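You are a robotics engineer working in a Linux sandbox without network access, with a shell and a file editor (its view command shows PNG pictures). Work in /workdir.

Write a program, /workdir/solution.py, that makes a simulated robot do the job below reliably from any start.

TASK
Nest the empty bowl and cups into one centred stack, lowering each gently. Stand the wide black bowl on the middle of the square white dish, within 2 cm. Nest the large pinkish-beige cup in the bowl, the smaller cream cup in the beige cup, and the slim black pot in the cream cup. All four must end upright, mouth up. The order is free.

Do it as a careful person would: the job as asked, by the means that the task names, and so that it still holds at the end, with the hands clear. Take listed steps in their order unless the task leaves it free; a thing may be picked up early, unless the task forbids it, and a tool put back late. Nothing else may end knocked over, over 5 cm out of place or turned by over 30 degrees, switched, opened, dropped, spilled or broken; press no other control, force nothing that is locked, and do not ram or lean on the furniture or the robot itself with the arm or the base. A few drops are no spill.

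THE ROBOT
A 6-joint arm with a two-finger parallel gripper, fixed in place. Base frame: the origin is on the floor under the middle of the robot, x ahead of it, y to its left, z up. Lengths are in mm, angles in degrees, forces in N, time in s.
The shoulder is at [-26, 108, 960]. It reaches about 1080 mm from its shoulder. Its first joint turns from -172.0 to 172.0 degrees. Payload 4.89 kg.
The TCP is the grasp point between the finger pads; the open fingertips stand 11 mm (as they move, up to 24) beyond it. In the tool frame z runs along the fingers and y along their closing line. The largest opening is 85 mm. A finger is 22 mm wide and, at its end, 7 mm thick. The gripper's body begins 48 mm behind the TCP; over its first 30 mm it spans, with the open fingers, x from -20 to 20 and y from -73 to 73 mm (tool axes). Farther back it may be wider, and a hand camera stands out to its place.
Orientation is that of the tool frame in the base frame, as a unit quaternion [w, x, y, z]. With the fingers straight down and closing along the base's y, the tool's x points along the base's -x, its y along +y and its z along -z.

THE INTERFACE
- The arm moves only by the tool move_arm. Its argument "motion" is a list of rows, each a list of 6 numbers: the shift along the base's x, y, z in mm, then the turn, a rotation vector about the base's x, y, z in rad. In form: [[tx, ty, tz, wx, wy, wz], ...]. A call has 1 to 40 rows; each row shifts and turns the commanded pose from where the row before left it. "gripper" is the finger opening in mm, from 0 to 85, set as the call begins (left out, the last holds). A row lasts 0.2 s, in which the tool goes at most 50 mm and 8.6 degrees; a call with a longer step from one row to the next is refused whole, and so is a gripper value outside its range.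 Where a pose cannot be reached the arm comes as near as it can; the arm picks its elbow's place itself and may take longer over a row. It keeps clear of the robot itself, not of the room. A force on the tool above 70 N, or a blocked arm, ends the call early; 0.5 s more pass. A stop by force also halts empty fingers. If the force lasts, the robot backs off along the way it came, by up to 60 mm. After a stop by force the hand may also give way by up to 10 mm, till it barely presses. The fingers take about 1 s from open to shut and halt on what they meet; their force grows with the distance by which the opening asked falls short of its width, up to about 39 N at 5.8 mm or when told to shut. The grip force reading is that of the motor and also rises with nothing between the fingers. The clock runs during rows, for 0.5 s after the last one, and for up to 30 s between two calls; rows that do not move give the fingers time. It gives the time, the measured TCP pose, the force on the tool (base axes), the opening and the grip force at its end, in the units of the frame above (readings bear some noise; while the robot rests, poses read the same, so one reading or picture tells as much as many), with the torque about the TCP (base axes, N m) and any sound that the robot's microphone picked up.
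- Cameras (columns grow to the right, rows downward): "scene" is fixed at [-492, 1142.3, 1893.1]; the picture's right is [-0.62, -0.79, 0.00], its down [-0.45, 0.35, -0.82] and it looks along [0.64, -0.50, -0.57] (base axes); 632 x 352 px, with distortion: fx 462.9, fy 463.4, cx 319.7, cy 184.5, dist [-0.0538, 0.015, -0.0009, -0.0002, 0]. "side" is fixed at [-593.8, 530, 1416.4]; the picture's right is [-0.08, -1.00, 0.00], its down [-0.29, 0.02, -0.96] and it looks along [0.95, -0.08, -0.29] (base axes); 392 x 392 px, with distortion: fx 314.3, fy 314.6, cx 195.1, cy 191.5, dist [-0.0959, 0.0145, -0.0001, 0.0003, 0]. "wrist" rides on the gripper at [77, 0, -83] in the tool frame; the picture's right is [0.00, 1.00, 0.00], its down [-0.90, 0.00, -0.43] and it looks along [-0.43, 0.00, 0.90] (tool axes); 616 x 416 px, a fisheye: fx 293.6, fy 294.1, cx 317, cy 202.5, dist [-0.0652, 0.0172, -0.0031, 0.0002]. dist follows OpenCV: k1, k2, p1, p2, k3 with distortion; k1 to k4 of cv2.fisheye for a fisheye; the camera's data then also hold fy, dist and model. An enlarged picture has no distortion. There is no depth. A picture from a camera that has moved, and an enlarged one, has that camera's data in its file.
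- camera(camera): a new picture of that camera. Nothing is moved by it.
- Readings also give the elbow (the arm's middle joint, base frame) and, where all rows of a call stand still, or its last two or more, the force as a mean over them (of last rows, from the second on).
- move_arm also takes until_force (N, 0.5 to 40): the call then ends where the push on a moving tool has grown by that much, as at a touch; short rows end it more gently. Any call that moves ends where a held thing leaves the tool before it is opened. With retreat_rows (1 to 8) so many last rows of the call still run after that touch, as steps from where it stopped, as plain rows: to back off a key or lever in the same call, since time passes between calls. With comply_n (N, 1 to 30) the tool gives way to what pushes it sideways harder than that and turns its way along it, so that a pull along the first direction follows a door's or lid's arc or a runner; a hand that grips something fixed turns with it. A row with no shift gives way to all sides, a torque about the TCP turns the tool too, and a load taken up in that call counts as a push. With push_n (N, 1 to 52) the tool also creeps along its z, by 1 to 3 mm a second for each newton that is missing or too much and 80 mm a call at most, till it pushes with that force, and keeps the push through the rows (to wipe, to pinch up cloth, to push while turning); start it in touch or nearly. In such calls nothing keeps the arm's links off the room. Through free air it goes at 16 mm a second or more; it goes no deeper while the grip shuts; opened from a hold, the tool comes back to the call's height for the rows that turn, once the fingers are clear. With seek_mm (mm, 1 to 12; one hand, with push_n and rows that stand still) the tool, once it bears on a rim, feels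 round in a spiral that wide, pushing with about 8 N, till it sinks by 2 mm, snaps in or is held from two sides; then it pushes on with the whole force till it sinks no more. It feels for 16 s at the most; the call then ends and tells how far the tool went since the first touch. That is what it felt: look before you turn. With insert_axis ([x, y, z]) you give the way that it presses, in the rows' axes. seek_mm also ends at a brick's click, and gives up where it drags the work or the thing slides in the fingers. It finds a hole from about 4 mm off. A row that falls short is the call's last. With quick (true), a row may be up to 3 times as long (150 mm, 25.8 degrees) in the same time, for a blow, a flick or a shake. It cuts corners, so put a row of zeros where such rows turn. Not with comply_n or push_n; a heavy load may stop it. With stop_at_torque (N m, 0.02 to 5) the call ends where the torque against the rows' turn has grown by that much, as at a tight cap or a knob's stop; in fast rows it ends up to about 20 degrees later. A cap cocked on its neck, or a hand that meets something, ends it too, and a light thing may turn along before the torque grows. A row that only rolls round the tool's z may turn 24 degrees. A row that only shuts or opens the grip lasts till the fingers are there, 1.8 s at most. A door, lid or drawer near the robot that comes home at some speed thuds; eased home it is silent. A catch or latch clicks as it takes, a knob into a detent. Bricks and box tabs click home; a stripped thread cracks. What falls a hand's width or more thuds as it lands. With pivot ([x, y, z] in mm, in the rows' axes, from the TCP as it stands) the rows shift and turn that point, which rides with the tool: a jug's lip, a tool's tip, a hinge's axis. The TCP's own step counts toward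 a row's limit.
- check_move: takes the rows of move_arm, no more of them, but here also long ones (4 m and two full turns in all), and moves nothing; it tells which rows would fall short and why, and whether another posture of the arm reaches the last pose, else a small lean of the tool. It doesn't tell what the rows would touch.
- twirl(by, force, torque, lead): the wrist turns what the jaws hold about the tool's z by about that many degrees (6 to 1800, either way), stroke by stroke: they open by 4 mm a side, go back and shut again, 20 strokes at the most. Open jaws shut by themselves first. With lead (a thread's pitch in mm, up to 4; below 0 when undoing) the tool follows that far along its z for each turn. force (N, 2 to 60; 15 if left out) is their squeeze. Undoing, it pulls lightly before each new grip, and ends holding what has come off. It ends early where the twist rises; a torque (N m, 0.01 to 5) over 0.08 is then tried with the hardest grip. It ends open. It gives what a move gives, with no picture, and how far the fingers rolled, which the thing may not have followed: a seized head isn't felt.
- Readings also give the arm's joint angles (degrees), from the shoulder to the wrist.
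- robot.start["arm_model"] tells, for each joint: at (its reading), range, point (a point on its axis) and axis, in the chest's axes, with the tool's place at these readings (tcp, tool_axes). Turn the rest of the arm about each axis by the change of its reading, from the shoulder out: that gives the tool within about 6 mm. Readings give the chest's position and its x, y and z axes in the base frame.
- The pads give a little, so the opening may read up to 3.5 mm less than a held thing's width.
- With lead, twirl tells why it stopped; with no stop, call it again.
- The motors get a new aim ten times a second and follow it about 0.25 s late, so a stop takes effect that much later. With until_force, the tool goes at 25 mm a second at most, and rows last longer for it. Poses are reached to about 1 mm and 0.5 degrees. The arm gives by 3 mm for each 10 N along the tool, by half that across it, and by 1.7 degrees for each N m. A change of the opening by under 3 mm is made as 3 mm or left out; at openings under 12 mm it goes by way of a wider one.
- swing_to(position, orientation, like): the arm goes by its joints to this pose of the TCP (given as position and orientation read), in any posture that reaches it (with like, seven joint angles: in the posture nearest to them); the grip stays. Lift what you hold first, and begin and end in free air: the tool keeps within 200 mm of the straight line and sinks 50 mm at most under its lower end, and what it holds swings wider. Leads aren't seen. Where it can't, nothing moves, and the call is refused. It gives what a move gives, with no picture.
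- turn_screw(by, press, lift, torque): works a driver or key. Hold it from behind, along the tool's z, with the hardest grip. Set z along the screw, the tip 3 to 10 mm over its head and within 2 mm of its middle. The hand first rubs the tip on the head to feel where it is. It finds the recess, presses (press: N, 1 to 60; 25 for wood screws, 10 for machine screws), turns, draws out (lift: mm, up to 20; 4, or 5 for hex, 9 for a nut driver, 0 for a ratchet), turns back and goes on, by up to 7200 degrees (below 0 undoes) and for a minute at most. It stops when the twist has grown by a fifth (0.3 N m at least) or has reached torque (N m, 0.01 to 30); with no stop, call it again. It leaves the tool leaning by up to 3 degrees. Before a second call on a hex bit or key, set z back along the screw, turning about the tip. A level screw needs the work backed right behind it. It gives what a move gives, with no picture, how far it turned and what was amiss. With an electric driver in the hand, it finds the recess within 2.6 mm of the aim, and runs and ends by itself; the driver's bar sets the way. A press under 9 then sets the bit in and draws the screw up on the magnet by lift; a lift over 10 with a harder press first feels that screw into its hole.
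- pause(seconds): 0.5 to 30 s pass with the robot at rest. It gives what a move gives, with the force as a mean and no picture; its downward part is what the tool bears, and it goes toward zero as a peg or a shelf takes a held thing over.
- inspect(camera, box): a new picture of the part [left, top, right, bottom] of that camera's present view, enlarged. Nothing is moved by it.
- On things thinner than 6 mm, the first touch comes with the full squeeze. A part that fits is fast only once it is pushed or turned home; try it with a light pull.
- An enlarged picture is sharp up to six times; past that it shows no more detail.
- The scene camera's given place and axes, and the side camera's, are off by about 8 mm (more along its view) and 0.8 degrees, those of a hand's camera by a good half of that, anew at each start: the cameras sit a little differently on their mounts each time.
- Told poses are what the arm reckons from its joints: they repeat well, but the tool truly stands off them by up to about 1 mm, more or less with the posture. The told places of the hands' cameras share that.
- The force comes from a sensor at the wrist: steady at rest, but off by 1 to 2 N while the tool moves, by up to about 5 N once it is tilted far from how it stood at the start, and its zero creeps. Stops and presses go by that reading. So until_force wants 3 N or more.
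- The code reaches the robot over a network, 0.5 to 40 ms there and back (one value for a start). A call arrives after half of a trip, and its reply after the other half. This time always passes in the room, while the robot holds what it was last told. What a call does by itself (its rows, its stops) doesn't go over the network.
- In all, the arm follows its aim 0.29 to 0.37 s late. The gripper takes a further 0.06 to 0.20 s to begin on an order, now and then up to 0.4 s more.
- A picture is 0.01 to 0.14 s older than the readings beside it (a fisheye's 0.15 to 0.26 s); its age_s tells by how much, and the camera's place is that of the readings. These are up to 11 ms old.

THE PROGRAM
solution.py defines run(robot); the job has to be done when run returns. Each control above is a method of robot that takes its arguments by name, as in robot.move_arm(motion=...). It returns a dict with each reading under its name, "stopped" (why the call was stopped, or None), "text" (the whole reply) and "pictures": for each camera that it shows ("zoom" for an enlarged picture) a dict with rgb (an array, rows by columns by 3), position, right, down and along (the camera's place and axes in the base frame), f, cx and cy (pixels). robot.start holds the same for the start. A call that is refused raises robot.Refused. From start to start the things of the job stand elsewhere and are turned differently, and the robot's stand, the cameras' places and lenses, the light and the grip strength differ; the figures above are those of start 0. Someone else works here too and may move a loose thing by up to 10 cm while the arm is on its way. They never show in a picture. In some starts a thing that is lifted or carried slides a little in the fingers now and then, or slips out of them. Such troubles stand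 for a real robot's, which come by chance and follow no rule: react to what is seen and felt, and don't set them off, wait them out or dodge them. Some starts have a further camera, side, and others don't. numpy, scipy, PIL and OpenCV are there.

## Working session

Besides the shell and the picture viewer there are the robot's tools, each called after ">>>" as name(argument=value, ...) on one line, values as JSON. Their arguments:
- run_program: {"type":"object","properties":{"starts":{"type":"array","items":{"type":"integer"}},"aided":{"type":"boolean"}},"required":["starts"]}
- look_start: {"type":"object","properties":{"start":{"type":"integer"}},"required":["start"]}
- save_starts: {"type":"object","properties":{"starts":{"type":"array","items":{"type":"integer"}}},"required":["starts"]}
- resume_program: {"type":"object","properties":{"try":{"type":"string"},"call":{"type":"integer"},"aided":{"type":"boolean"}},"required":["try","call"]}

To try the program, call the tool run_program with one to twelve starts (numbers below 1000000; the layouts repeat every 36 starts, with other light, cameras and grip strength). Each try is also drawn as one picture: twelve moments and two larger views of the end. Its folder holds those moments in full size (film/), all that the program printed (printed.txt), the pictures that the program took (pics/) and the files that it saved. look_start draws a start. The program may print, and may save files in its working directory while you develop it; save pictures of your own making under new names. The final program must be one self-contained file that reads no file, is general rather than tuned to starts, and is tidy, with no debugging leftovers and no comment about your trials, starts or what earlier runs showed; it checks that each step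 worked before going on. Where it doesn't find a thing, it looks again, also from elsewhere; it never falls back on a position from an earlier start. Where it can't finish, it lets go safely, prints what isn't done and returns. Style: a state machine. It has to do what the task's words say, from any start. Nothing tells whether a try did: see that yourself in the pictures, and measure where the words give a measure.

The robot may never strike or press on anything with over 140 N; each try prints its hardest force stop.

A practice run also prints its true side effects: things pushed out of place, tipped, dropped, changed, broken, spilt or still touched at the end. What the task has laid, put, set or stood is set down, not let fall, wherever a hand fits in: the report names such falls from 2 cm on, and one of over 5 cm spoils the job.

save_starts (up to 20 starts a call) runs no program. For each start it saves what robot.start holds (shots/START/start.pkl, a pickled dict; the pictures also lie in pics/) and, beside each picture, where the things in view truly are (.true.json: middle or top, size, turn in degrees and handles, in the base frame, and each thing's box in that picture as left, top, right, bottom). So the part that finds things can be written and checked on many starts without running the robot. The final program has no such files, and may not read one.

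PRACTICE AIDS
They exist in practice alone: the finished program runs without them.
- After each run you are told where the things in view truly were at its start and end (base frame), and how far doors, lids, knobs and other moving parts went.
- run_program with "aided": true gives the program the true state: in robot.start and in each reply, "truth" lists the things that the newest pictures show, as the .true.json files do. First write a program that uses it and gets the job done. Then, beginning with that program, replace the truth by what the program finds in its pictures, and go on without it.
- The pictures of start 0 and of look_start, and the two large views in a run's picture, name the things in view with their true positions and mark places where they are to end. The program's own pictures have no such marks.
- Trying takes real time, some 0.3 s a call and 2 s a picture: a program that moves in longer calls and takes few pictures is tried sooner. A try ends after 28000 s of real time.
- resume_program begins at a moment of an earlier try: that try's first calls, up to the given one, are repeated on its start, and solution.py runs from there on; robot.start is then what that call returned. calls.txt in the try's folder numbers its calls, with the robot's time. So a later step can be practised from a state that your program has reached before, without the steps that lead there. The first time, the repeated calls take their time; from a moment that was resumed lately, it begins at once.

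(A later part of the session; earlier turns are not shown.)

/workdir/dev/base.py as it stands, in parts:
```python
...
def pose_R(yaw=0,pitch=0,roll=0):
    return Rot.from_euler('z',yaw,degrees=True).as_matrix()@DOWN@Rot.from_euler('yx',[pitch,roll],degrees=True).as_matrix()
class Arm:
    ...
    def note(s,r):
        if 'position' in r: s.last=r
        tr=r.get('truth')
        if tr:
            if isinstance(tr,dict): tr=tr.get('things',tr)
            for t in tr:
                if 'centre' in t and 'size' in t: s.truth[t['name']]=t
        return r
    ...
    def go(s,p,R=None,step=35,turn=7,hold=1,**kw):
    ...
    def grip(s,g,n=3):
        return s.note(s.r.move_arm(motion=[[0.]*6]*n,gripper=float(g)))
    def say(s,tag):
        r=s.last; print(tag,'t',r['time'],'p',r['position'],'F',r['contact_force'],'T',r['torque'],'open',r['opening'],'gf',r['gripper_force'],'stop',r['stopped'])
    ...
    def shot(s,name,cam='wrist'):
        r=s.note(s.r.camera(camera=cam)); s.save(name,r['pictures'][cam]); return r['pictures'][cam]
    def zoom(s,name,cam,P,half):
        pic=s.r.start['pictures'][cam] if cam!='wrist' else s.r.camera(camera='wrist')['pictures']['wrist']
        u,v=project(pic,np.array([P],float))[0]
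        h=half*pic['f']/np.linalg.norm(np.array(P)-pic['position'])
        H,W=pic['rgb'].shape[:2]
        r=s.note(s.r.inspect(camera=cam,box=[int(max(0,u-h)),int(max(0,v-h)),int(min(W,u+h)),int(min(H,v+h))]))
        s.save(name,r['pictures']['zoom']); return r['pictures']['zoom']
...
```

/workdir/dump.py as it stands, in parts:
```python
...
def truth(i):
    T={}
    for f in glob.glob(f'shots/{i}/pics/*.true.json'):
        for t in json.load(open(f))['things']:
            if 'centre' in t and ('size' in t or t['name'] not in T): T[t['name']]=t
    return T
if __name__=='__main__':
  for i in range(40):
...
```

```bash
cd /workdir/runs/003_start0; ls . pics film | head -120; cut -c1-420 printed.txt | head -50; tail -8 calls.txt | cut -c1-600
```

```text
.:
beige_over.pkl
beige_over.png
bowl_over.pkl
bowl_over.png
calls.txt
cream_after.pkl
cream_after.png
cream_exp.pkl
cream_exp.png
cream_in.pkl
cream_in.png
cream_lift.pkl
cream_lift.png
cream_lift2.pkl
cream_lift2.png
cream_over.pkl
cream_over.png
dish_over.pkl
dish_over.png
film
film.png
g0.pkl
g0.png
g20.pkl
g20.png
pics
pot_over.pkl
pot_over.png
printed.txt
solution.py
z_beige_over.pkl
z_beige_over.png
z_bowl_over.pkl
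z_bowl_over.png
z_cream_over.pkl
z_cream_over.png
z_dish_over.pkl
z_dish_over.png
z_exp.pkl
z_exp.png
z_g0.pkl
z_g0.png
z_g20.pkl
z_g20.png
z_in.pkl
z_in.png
z_lift.pkl
z_lift.png
z_open.pkl
z_open.png
z_pot_over.pkl
z_pot_over.png
z_side_beige.pkl
z_side_beige.png
z_side_bowl.pkl
z_side_bowl.png
z_side_cream.pkl
z_side_cream.png
z_side_dish.pkl
z_side_dish.png
z_side_pot.pkl
z_side_pot.png

film:
00_0s.png
01_6s.png
02_13s.png
03_13s.png
04_19s.png
05_25s.png
06_40s.png
07_46s.png
08_52s.png
09_52s.png
10_58s.png
11_58s.png

pics:
000_scene.json
000_scene.png
000_side.json
000_side.png
000_wrist.json
000_wrist.png
001_zoom.json
001_zoom.png
002_zoom.json
002_zoom.png
003_zoom.json
003_zoom.png
004_zoom.json
004_zoom.png
005_zoom.json
005_zoom.png
007_wrist.json
007_wrist.png
008_wrist.json
008_wrist.png
009_zoom.json
009_zoom.png
010_zoom.json
010_zoom.png
013_wrist.json
013_wrist.png
014_zoom.json
014_zoom.png
016_wrist.json
016_wrist.png
017_zoom.json
017_zoom.png
022_wrist.json
022_wrist.png
023_zoom.json
023_zoom.png
033_wrist.json
033_wrist.png
034_zoom.json
034_zoom.png
038_wrist.json
/workdir/runs/003_start0 [{'name': 'tint bowl', 'centre': [549.0, 799.0, 910.0], 'size': [104.0, 99.0, 60.0], 'yaw': 42.0, 'tilt': 0, 'foot_top_z': [880.0, 940.0]}, {'name': 'pill dish', 'centre': [522.0, 438.0, 887.0], 'size': [110.0, 110.0, 14.0], 'yaw': 49.0, 'tilt': 0, 'foot_top_z': [880.0, 894.0]}, {'name': 'brush cup', 'centre': [497.0, 244.0, 928.0], 'size': [72.0, 68.0, 95.0], 'yaw': 72.0, 'tilt': 0, 'foot_to
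{'position': array([-593.8,  530. , 1416.4]), 'right': array([-0.08, -1.  ,  0.  ]), 'down': array([-0.29,  0.02, -0.96]), 'along': array([ 0.95, -0.08, -0.29]), 'f': 2991.2, 'cx': 192.0, 'cy': -238.4, 'age_s': 0.126, 'rgb': (392, 392, 3)}
over t 3.8 p [429.1, -43.4, 1060.3] F [0.0, 0.5, 0.0] T [-0.08, 0.01, -0.01] open 85.3 gf 0.1 stop None
3.244166135787964 dict_keys(['stopped', 'text', 'time', 'position', 'orientation', 'contact_force', 'torque', 'opening', 'gripper_force', 'joint angles', 'elbow', "joints allow a turn about the tool's z of", 'chest position', 'chest axes', 'truth', 'pictures']) []
time: 3.8
position: [429.1, -43.4, 1060.3]
orientation: [0.0, 0.0, 1.0, 0.0]
contact_force: [0.0, 0.5, 0.0]
torque: [-0.08, 0.01, -0.01]
opening: 85.3
gripper_force: 0.1
joint angles: [-27.9, -19.4, 0.0, 118.0, 98.6, 90.0, -27.9]
elbow: [-61.1, 72.0, 1361.0]
joints allow a turn about the tool's z of: [200.0, -140.0]
chest position: [0.1, 0.0, 960.0]
chest axes: [[1.0, -0.0001, 0.0], [0.0001, 1.0, 0.0], [0.0, 0.0, 1.0]]
{'position': array([ 350.8,  -43.6, 1143.5]), 'right': array([-0.,  1.,  0.]), 'down': array([0.9 , 0.  , 0.43]), 'along': array([ 0.43,  0.  , -0.9 ]), 'f': 957.5, 'cx': 306.0, 'cy': 368.4, 'age_s': 0.238, 'rgb': (616, 616, 3)}
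g20 t 6.2 p [429.1, -43.2, 1060.3] F [0.0, 0.2, 0.1] T [-0.04, 0.0, 0.0] open 19.7 gf 0.1 stop None
g0 t 8.0 p [429.1, -43.2, 1060.3] F [0.0, 0.4, 0.3] T [-0.07, 0.01, 0.0] open 0.0 gf 31.3 stop None
g20 t 9.7 p [429.1, -43.2, 1060.3] F [0.0, 0.2, 0.4] T [-0.04, 0.01, 0.0] open 20.1 gf 0.0 stop None
low t 11.1 p [429.2, -42.1, 989.8] F [-0.2, 0.1, 0.3] T [-0.04, -0.03, 0.0] open 20.1 gf 0.0 stop None
in t 13.2 p [429.1, -42.8, 963.0] F [0.1, -0.1, 1.0] T [-0.01, 0.01, 0.02] open 19.7 gf 0.1 stop None
g24 t 14.7 p [429.1, -42.8, 963.1] F [-0.3, 0.1, 0.5] T [-0.01, -0.04, 0.02] open 23.1 gf 0.2 stop None
g27.5 t 16.1 p [429.1, -42.9, 963.1] F [-0.3, -0.2, 2.9] T [0.05, 0.01, 0.02] open 27.2 gf 0.1 stop None
g31 t 17.4 p [429.1, -42.9, 962.8] F [-0.3, 0.0, 2.4] T [0.01, -0.06, 0.02] open 32.0 gf 0.0 stop None
g34.5 t 19.3 p [429.0, -42.8, 962.5] F [-0.2, -0.1, 0.3] T [0.01, -0.03, 0.01] open 33.7 gf 0.9 stop None
g38 t 21.4 p [429.0, -42.8, 962.7] F [0.1, -0.1, 0.4] T [-0.01, 0.0, 0.02] open 34.7 gf 0.1 stop None
g41.5 t 23.4 p [429.0, -42.8, 963.1] F [0.0, 0.0, 0.6] T [-0.03, -0.02, 0.01] open 39.4 gf 0.1 stop None
g45 t 24.7 p [428.9, -42.8, 963.0] F [0.0, 0.3, -0.2] T [-0.04, -0.01, 0.01] open 44.5 gf 0.0 stop None
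pause t 26.3 p [428.9, -42.8, 963.0] F [0.1, -0.1, 0.1] T [0.0, 0.0, 0.01] open 44.5 gf 0.1 stop None
lift t 27.9 p [429.5, -43.4, 977.1] F [0.1, -0.1, -1.0] T [-0.01, 0.01, -0.02] open 44.5 gf 0.1 stop None
pause t 29.4 p [429.4, -43.3, 978.1] F [-0.3, 0.2, -0.9] T [-0.04, -0.05, -0.01] open 44.5 gf 0.1 stop None
{'name': 'dosing cup', 'centre': [429.0, -43.0, 933.0], 'size': [56.0, 53.0, 75.0], 'yaw': 144.0, 'tilt': 0, 'foot_top_z': [895.0, 970.0]}
pause t 40.0 p [429.4, -43.3, 978.1] F [-0.2, -0.2, -0.9] T [0.01, -0.03, -0.01] open 44.5 gf 0.0 stop None
{'name': 'dosing cup', 'centre': [429.0, -43.0, 933.0], 'size': [56.0, 53.0, 75.0], 'yaw': 144.0, 'tilt': 0, 'foot_top_z': [895.0, 970.0]}
down t 42.5 p [429.3, -43.5, 962.9] F [-0.3, 0.0, 1.1] T [0.01, -0.07, 0.01] open 44.5 gf 0.1 stop stopped in row 10: the force on the tool changed by as much as was asked; the commanded pose now lies on the row's line, as far along as the tool got
time: 42.5
position: [429.3, -43.5, 962.9]
orientation: [0.001, 0.003, 1.0, 0.0]
contact_force: [-0.3, 0.0, 1.1]
torque: [0.01, -0.07, 0.01]
opening: 44.5
gripper_force: 0.1
joint angles: [-27.8, -14.8, 0.0, 129.9, 115.1, 90.0, -27.4]
elbow: [-32.8, 57.0, 1371.0]
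joints allow a turn about the tool's z of: [200.0, -140.0]
chest position: [0.1, 0.0, 960.0]
chest axes: [[1.0, 0.0, 0.0], [0.0, 1.0, 0.0], [0.0, 0.0, 1.0]]
stopped in row 10: the force on the tool changed by as much as was asked; the commanded pose now lies on the row's line, as far along as the tool got
rel t 44.8 p [429.2, -43.5, 963.3] F [0.0, -0.5, 0.6] T [0.07, 0.0, 0.01] open 20.1 gf 0.0 stop None
51 56.6 s move_arm
52 56.6 s camera
53 56.7 s camera
54 56.7 s inspect
55 57.6 s move_arm
56 57.6 s camera
57 57.7 s camera
58 57.7 s inspect
```

View /workdir/runs/003_start0/film.png

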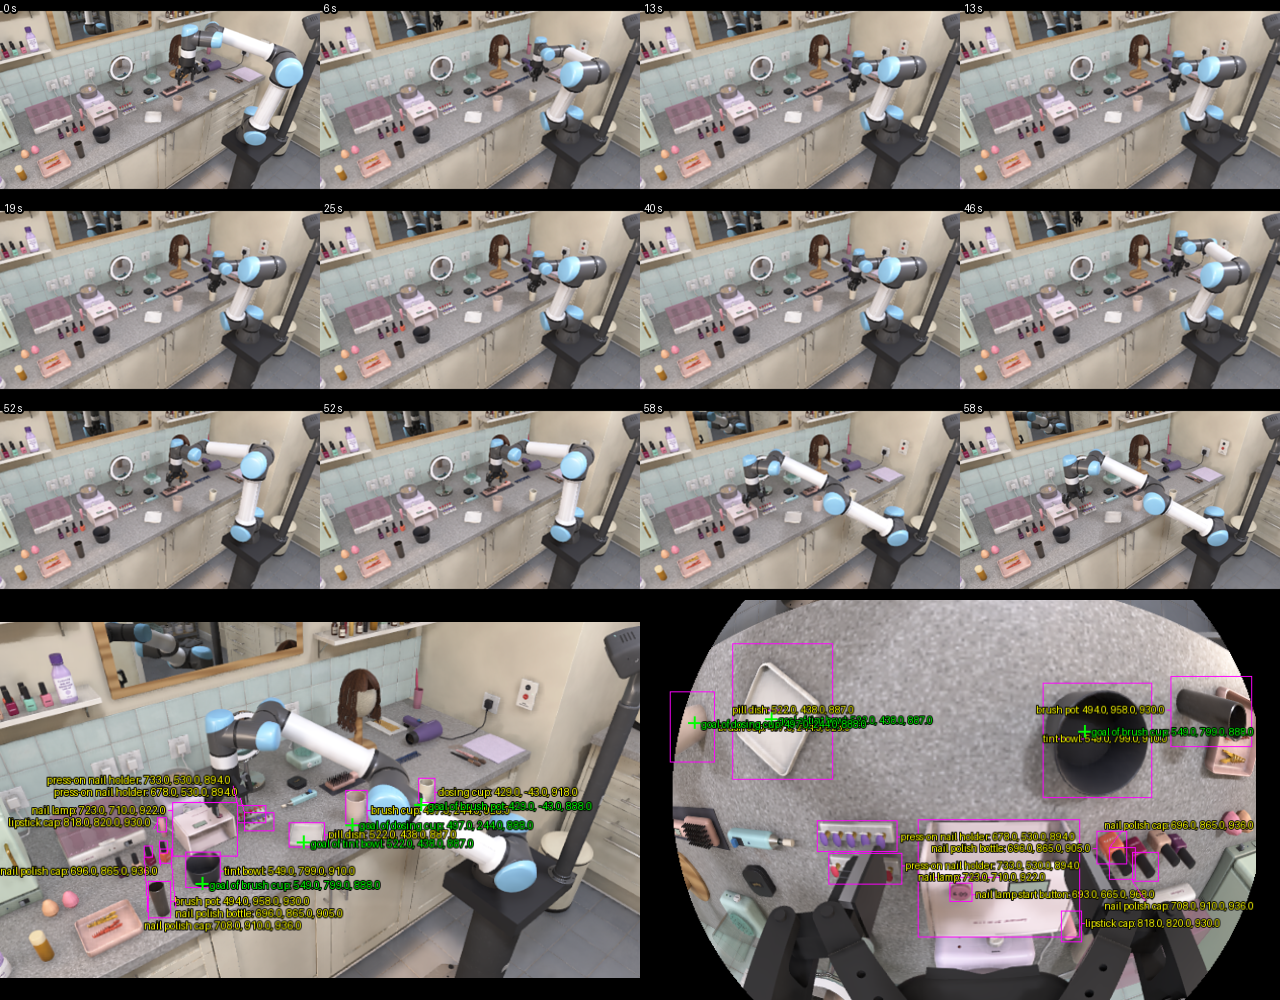

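```bash
cd /workdir; cat > dev/mont.py <<'E'
import cv2, numpy as np, sys
def mont(files,out,cols=4,h=400):
    ims=[]
    for f in files:
        im=cv2.imread(f) if isinstance(f,str) else f
        im=cv2.resize(im,(int(round(im.shape[1]*h/im.shape[0])),h),interpolation=cv2.INTER_AREA if im.shape[0]>h else cv2.INTER_CUBIC)
        if isinstance(f,str): cv2.putText(im,f.split('/')[-1][:-4],(4,16),0,0.55,(0,255,255),1,cv2.LINE_AA)
        ims.append(im)
    rows=[np.hstack(ims[i:i+cols]) for i in range(0,len(ims),cols)]
    W=max(r.shape[1] for r in rows)
    cv2.imwrite(out,np.vstack([np.pad(r,((0,0),(0,W-r.shape[1]),(0,0))) for r in rows]))
if __name__=='__main__':
    mont(sys.argv[3:],'/workdir/m.png',int(sys.argv[1]),int(sys.argv[2]))
E
cd runs/003_start0; python3 ../../dev/mont.py 4 392 z_side_{beige,cream,bowl,pot,dish}.png z_open.png z_g20.png z_g0.png z_in.png z_exp.png z_lift.png z_cream_over.png; cp ../../m.png ../../m1.png; python3 ../../dev/mont.py 3 416 cream_over.png g0.png cream_in.png cream_exp.png beige_over.png dish_over.png z_beige_over.png z_dish_over.png z_bowl_over.png
```

```text
(no output)
```

View /workdir/m1.png

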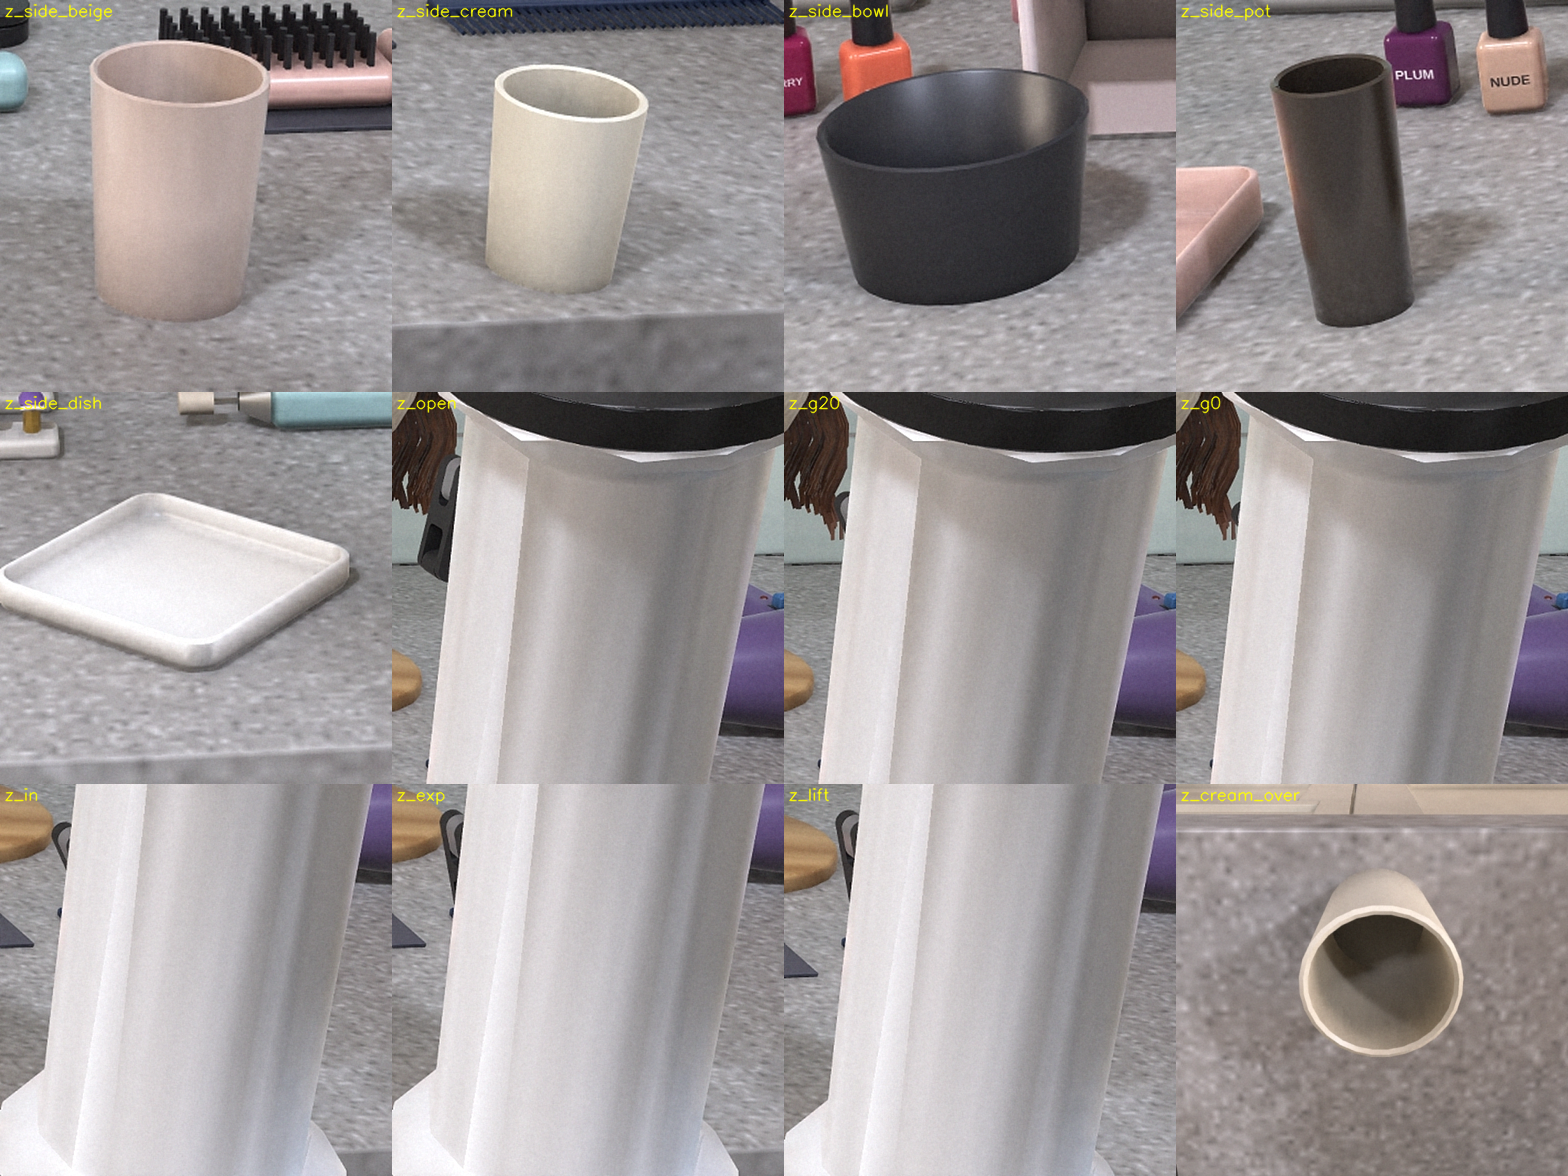

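View /workdir/m.png

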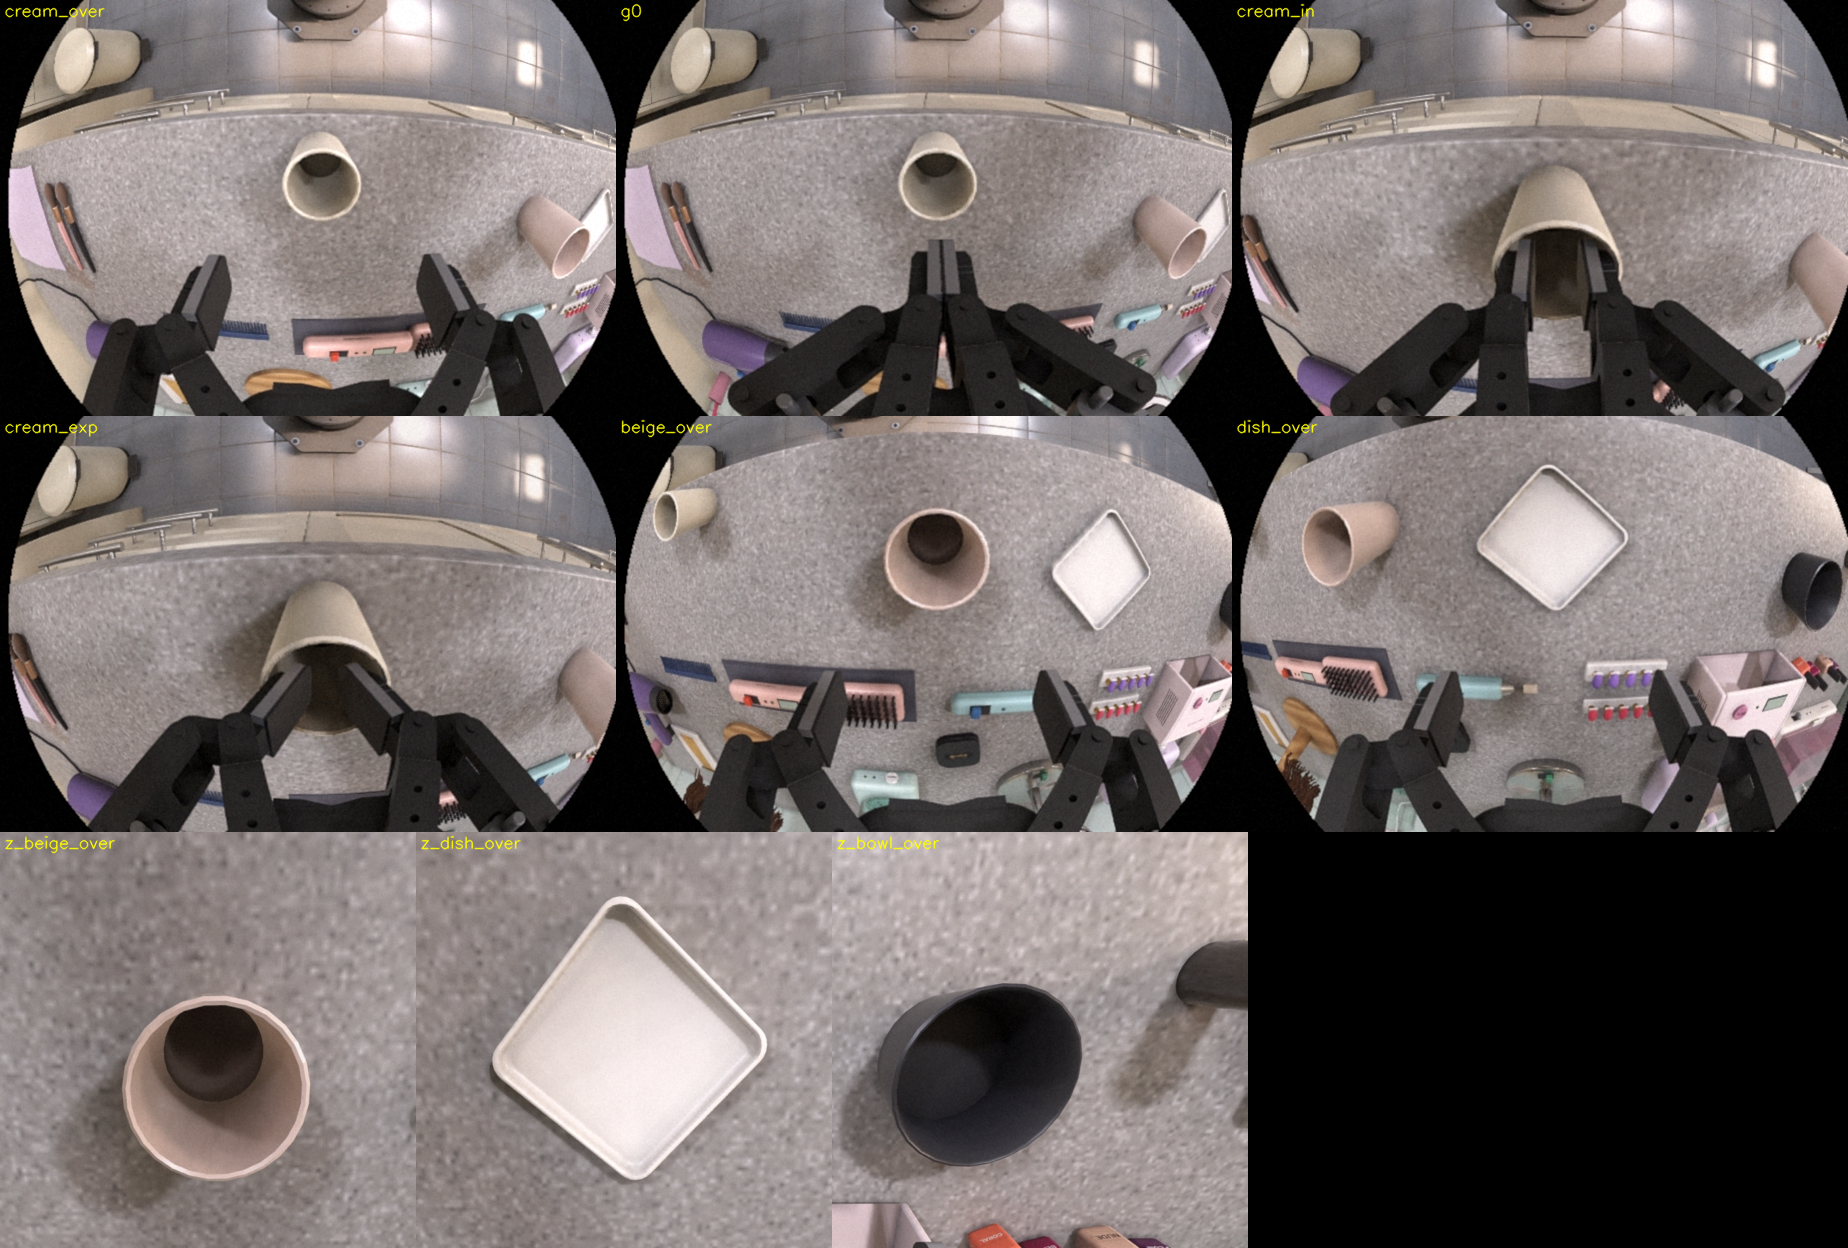

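```bash
cd /workdir; cat > dev/e2.py <<'E'
def run(robot):
    a=Arm(robot)
    T={k:np.array(v['centre']) for k,v in a.truth.items()}
    side=robot.start['pictures']['side']
    P=np.array([250,540,1330.])
    a.go(P,pose_R(0)); a.go(P,pose_R(0)); a.say('show')
    for g in [85,44,20,0]:
        a.grip(g,6); a.zoom(f'z_g{g}','side',a.p+[0,0,40],100)
    a.grip(85)
    a.go(P,pose_R(90)); a.zoom('z_prof','side',a.p+[0,0,100],170)
    a.go(P,pose_R(0)); a.zoom('z_front','side',a.p+[0,0,100],170)
    c=T['dosing cup']; b=T['brush cup']
    a.go([c[0],c[1],1060],pose_R(0),gripper=20)
    a.go([c[0],c[1],990],pose_R(0)); a.go([c[0],c[1],990],pose_R(0))
    a.note(robot.pause(seconds=1)); a.say('empty')
    a.go([c[0],c[1],957],pose_R(0),step=5,until_force=5); a.say('in'); a.shot('cream_in')
    for g in [28,31,34,37]:
        a.grip(g); a.say(f'g{g}'); a.shot(f'cream_{g}')
    a.go(a.p+[0,0,15],step=4); a.note(robot.pause(seconds=1)); a.say('lifted'); a.shot('cream_lift'); print(a.truth['dosing cup'])
    a.go([c[0],c[1],1075],pose_R(0),step=20); a.go([b[0]+90,b[1],1075],pose_R(0),step=25)
    a.shot('cream_near'); print(a.truth['dosing cup']); a.zoom('z_carry','side',a.p,100)
    a.go([b[0],b[1],1075],pose_R(0),step=20); a.go([b[0],b[1],1075],pose_R(0),step=20); a.shot('cream_above')
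    print(a.truth['dosing cup'])
    a.go([b[0],b[1],1000],pose_R(0),step=5,until_force=4); a.say('half'); a.shot('cream_half')
    a.go([b[0],b[1],955],pose_R(0),step=2,until_force=3); a.say('down'); a.shot('cream_down'); a.zoom('z_down','side',a.p,70)
    print(a.truth['dosing cup'],a.truth['brush cup'])
    a.grip(20); a.say('rel')
    a.go([b[0],b[1],1060],pose_R(0),step=10); a.go([b[0]+70,b[1],1060],pose_R(0)); a.shot('nested'); a.zoom('z_nested','wrist',[b[0],b[1],960],60)
    print(a.truth['dosing cup'],a.truth['brush cup'])
    # bowl: side-wall pinch with a tilted hand, camera underneath
    w=T['tint bowl']; az=np.degrees(np.arctan2(w[1],w[0]-60))
    R=pose_R(az,-20); print('axis',R[:,2])
    tang=R[:,1]
    g=np.array([w[0],w[1],942.])+tang*49
    print(robot.check_move(motion=[list(np.r_[g+[0,0,50]-a.p,Rot.from_matrix(R@a.R.T).as_rotvec()])]))
    a.go(g+[0,0,80]-R[:,2]*60,R,gripper=30); a.say('pre'); a.shot('bowl_pre')
    a.go(g+[0,0,40],R); a.go(g+[0,0,40],R); a.note(robot.pause(seconds=1)); a.say('pre2')
    a.go(g,R,step=5,until_force=5); a.say('at'); print(a.last['joint angles'])
    a.grip(0); a.say('shut'); a.shot('bowl_shut'); print(a.truth['tint bowl'])
    a.go(g+[0,0,30],R,step=5); a.note(robot.pause(seconds=1)); a.say('lift'); a.shot('bowl_lift'); print(a.truth['tint bowl']); a.zoom('z_bowl','side',a.p,100)
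    a.note(robot.pause(seconds=10)); a.shot('bowl_lift2'); print(a.truth['tint bowl'])
E
cat dev/base.py dev/e2.py > solution.py
```

```text
(no output)
```

>>> run_program(starts=[0], aided=true)

```text
start 0: the program ran to its end; ended at 89 s after 65 calls; force stops 0; side effects: tint bowl is still touched; picture: runs/004_start0/film.png
truly, at the start (base frame, mm): tint bowl middle [549.0, 799.0, 910.0], turned 42.0 degrees; pill dish middle [522.0, 438.0, 887.0], turned 49.0 degrees; brush cup middle [497.0, 244.0, 928.0], turned 72.0 degrees; tint bowl top [549.0, 799.0, 885.0], turned 42.0 degrees; dosing cup middle [429.0, -43.0, 918.0], turned 147.0 degrees; brush cup top [497.0, 244.0, 885.0], turned 72.0 degrees; brush pot middle [494.0, 958.0, 930.0], turned -54.0 degrees; dosing cup top [429.0, -43.0, 885.0], turned 147.0 degrees
truly, at the end (base frame, mm): tint bowl middle [547.0, 806.0, 934.0], turned 49.0 degrees; pill dish middle [522.0, 438.0, 887.0], turned 49.0 degrees; brush cup middle [497.0, 244.0, 928.0], turned 72.0 degrees; tint bowl top [545.0, 808.0, 910.0], turned 49.0 degrees; dosing cup middle [471.0, -116.0, 918.0], turned 147.0 degrees; brush cup top [497.0, 244.0, 885.0], turned 72.0 degrees; brush pot middle [494.0, 958.0, 930.0], turned -54.0 degrees; dosing cup top [471.0, -116.0, 885.0], turned 147.0 degrees; nail polish cap middle [696.0, 865.0, 936.0], turned -63.0 degrees; nail polish bottle middle [696.0, 865.0, 905.0], turned -63.0 degrees; nail polish cap middle [708.0, 910.0, 936.0], turned -72.0 degrees; nail polish bottle middle [708.0, 910.0, 905.0], turned -72.0 degrees; nail polish cap middle [696.0, 955.0, 936.0], turned -81.0 degrees; nail polish bottle middle [696.0, 955.0, 905.0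], turned -81.0 degrees; nail lamp middle [723.0, 710.0, 922.0], turned -90.0 degrees; nail polish cap middle [708.0, 1000.0, 936.0], turned -90.0 degrees
truly, parts that move: heated hair brush switch slides from 0 (shut) to 13 (open) mm: -0 at the start, -0 to -0 on the way, -0 at the end; nail buffer switch slides from 0 (shut) to 13 (open) mm: 0 at the start, 0 to 0 on the way, 0 at the end; felt bit turns from 0 (shut) to 360 (open) degrees: -0 at the start, -0 to -0 on the way, -0 at the end; powder compact lid turns from 0 (shut) to 125 (open) degrees: -0 at the start, -0 to -0 on the way, -0 at the end; brush washer start button slides from 0 (shut) to 3 (open) mm: -0 at the start, -0 to -0 on the way, -0 at the end; nail lamp start button slides from 0 (shut) to 3 (open) mm: -0 at the start, -0 to -0 on the way, -0 at the end
4.0, 958.0, 930.0], 'size': [44.0, 42.0, 100.0], 'yaw': -54.0, 'tilt': 0, 'foot_top_z': [880.0, 980.0]}, {'name': 'dosing cup', 'top': [471.0, -116.0, 885.0], 'size': [31.0, 31.0], 'yaw': 147.0}, {'name': 'nail buffer', 'centre': [698.0, 323.0, 893.0], 'size': [115.0, 26.0, 26.0], 'yaw': -90.0, 'tilt': 0, 'foot_top_z': [880.0, 906.0]}, {'name': 'heated hair brush', 'centre': [698.0, 70.0, 901.0], 'size': [270.0, 58.0, 36.0], 'yaw': -90.0, 'tilt': 0, 'foot_top_z': [883.0, 919.0]}, {'name': 'felt bit', 'centre': [698.0, 412.0, 893.0], 'moves': 'turns', 'axis': [0.0, -1.0, 0.0], 'pivot': [698.0, 393.0, 893.0], 'now': -0.0, 'shut_open': [0.0, 360.0]}, {'name': 'heat mat', 'centre': [698.0, 70.0, 881.0], 'size': [300.0, 90.0, 3.0], 'yaw': -90.0, 'tilt': 0, 'foot_top_z': [880.0, 883.0]}, {'name': 'powder compact lid', 'centre': [803.0, 280.0, 895.0], 'handles': [[770.0, 275.0, 895.0]], 'moves': 'turns', 'axis': [-0.14, 0.99, 0.0], 'pivot': [836.0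, 285.0, 891.0], 'now': -0.0, 'shut_open': [0.0, 125.0]}, {'name': 'powder compact', 'centre': [803.0, 280.0, 885.0], 'size': [66.0, 66.0, 11.0], 'yaw': -82.0, 'tilt': 0, 'foot_top_z': [880.0, 891.0]}, {'name': 'heated hair brush switch', 'centre': [698.0, -21.0, 916.0], 'handles': [[698.0, -21.0, 918.0]], 'moves': 'slides', 'axis': [0.0, 1.0, 0.0], 'now': -0.0, 'shut_open': [0.0, 13.0]}, {'name': 'press-on nail holder', 'centre': [678.0, 530.0, 894.0], 'size': [104.0, 26.0, 28.0], 'yaw': -90.0, 'tilt': 0, 'foot_top_z': [880.0, 908.0]}], 'pictures': {}}
pre t 65.7 p [495.1, 806.4, 1078.8] F [-0.4, -0.5, -0.1] T [0.07, -0.06, -0.01] open 29.9 gf 0.0 stop None
pre2 t 69.8 p [507.3, 824.6, 982.7] F [-0.6, -0.2, 0.2] T [0.03, -0.07, -0.03] open 30.3 gf 0.0 stop None
at t 72.4 p [507.5, 824.6, 941.8] F [-0.4, 0.0, 0.8] T [-0.05, -0.03, -0.02] open 29.9 gf 0.0 stop None
[52.9, 58.3, 0.0, 38.8, 117.1, 88.3, -5.1]
shut t 74.3 p [507.6, 824.4, 942.4] F [-0.1, 0.0, 0.9] T [-0.08, -0.11, 0.01] open 7.1 gf 38.7 stop None
{'name': 'tint bowl', 'centre': [551.0, 806.0, 910.0], 'size': [104.0, 99.0, 60.0], 'yaw': 51.0, 'tilt': 0, 'foot_top_z': [880.0, 941.0]}
lift t 77.9 p [506.2, 824.4, 971.4] F [-0.3, -0.1, -1.1] T [0.04, -0.01, -0.02] open 6.5 gf 38.1 stop None
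{'name': 'tint bowl', 'centre': [547.0, 806.0, 935.0], 'size': [104.0, 99.0, 60.0], 'yaw': 49.0, 'tilt': 7, 'foot_top_z': [899.0, 971.0]}
{'name': 'tint bowl', 'centre': [547.0, 806.0, 934.0], 'size': [104.0, 99.0, 60.0], 'yaw': 49.0, 'tilt': 7, 'foot_top_z': [898.0, 971.0]}
```

```bash
cd /workdir/runs/004_start0; cut -c1-260 printed.txt; python3 ../../dev/mont.py 3 600 z_g85.png z_g44.png z_g20.png z_g0.png z_prof.png z_front.png; cp ../../m.png ../../m1.png; python3 ../../dev/mont.py 3 416 bowl_pre.png bowl_shut.png bowl_lift.png z_bowl.png film/11*.png
```

```text
show t 3.1 p [250.2, 540.6, 1330.0] F [0.0, 0.0, -0.2] T [-0.01, -0.01, -0.01] open 85.3 gf 0.1 stop None
empty t 30.1 p [429.4, -42.4, 990.3] F [-0.3, 0.1, 0.2] T [-0.02, -0.04, 0.01] open 20.4 gf 0.0 stop None
in t 32.4 p [428.6, -44.0, 956.8] F [0.3, -0.2, 0.5] T [0.03, 0.04, -0.01] open 20.4 gf 0.0 stop None
g28 t 33.9 p [428.5, -44.1, 956.8] F [0.4, -0.1, 0.6] T [0.02, 0.06, 0.0] open 28.6 gf 0.1 stop None
g31 t 35.1 p [428.5, -44.0, 956.8] F [0.1, -0.4, 0.6] T [0.07, 0.01, 0.01] open 31.3 gf 0.1 stop None
g34 t 36.4 p [428.5, -44.0, 956.8] F [0.1, 0.0, 0.5] T [0.0, 0.02, 0.0] open 34.3 gf 0.1 stop None
g37 t 37.7 p [428.5, -44.0, 956.8] F [0.3, -0.2, 0.8] T [0.03, 0.04, 0.0] open 37.1 gf 0.0 stop None
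lifted t 41.0 p [428.5, -43.9, 971.5] F [0.1, 0.1, -0.4] T [-0.02, 0.02, 0.0] open 37.1 gf 0.2 stop None
{'name': 'dosing cup', 'centre': [471.0, -116.0, 918.0], 'size': [56.0, 53.0, 75.0], 'yaw': 147.0, 'tilt': 0, 'foot_top_z': [880.0, 955.0]}
{'name': 'dosing cup', 'centre': [471.0, -116.0, 918.0], 'size': [56.0, 53.0, 75.0], 'yaw': 147.0, 'tilt': 0, 'foot_top_z': [880.0, 955.0]}
{'name': 'dosing cup', 'centre': [471.0, -116.0, 918.0], 'size': [56.0, 53.0, 75.0], 'yaw': 147.0, 'tilt': 0, 'foot_top_z': [880.0, 955.0]}
half t 53.7 p [497.6, 244.2, 999.9] F [-0.1, -0.1, 0.3] T [0.02, -0.02, 0.0] open 37.1 gf 0.0 stop None
down t 55.9 p [497.7, 244.1, 988.8] F [0.1, -0.2, 0.4] T [0.04, -0.01, 0.02] open 37.1 gf 0.1 stop stopped in row 8: the force on the tool changed by as much as was asked; the commanded pose now lies on the row's line, as far along as the tool got
{'name': 'dosing cup', 'centre': [471.0, -116.0, 918.0], 'size': [56.0, 53.0, 75.0], 'yaw': 147.0, 'tilt': 0, 'foot_top_z': [880.0, 955.0]} {'name': 'brush cup', 'centre': [497.0, 244.0, 928.0], 'size': [72.0, 68.0, 95.0], 'yaw': 72.0, 'tilt': 0, 'foot_top_z':
rel t 57.6 p [497.0, 244.5, 989.0] F [0.4, -0.4, 0.3] T [0.07, 0.05, 0.02] open 20.1 gf 0.0 stop None
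{'name': 'dosing cup', 'centre': [471.0, -116.0, 918.0], 'size': [56.0, 53.0, 75.0], 'yaw': 147.0, 'tilt': 0, 'foot_top_z': [880.0, 955.0]} {'name': 'brush cup', 'centre': [497.0, 244.0, 928.0], 'size': [72.0, 68.0, 95.0], 'yaw': 72.0, 'tilt': 0, 'foot_top_z':
axis [ 0.18  0.29 -0.94]
{'stopped': None, 'text': 'every row is in reach', 'every row is in reach': '', 'truth': [{'name': 'tint bowl', 'centre': [549.0, 799.0, 910.0], 'size': [104.0, 99.0, 60.0], 'yaw': 42.0, 'tilt': 0, 'foot_top_z': [880.0, 940.0]}, {'name': 'pill dish', 'centre':
pre t 65.7 p [495.1, 806.4, 1078.8] F [-0.4, -0.5, -0.1] T [0.07, -0.06, -0.01] open 29.9 gf 0.0 stop None
pre2 t 69.8 p [507.3, 824.6, 982.7] F [-0.6, -0.2, 0.2] T [0.03, -0.07, -0.03] open 30.3 gf 0.0 stop None
at t 72.4 p [507.5, 824.6, 941.8] F [-0.4, 0.0, 0.8] T [-0.05, -0.03, -0.02] open 29.9 gf 0.0 stop None
[52.9, 58.3, 0.0, 38.8, 117.1, 88.3, -5.1]
shut t 74.3 p [507.6, 824.4, 942.4] F [-0.1, 0.0, 0.9] T [-0.08, -0.11, 0.01] open 7.1 gf 38.7 stop None
{'name': 'tint bowl', 'centre': [551.0, 806.0, 910.0], 'size': [104.0, 99.0, 60.0], 'yaw': 51.0, 'tilt': 0, 'foot_top_z': [880.0, 941.0]}
lift t 77.9 p [506.2, 824.4, 971.4] F [-0.3, -0.1, -1.1] T [0.04, -0.01, -0.02] open 6.5 gf 38.1 stop None
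{'name': 'tint bowl', 'centre': [547.0, 806.0, 935.0], 'size': [104.0, 99.0, 60.0], 'yaw': 49.0, 'tilt': 7, 'foot_top_z': [899.0, 971.0]}
{'name': 'tint bowl', 'centre': [547.0, 806.0, 934.0], 'size': [104.0, 99.0, 60.0], 'yaw': 49.0, 'tilt': 7, 'foot_top_z': [898.0, 971.0]}
```

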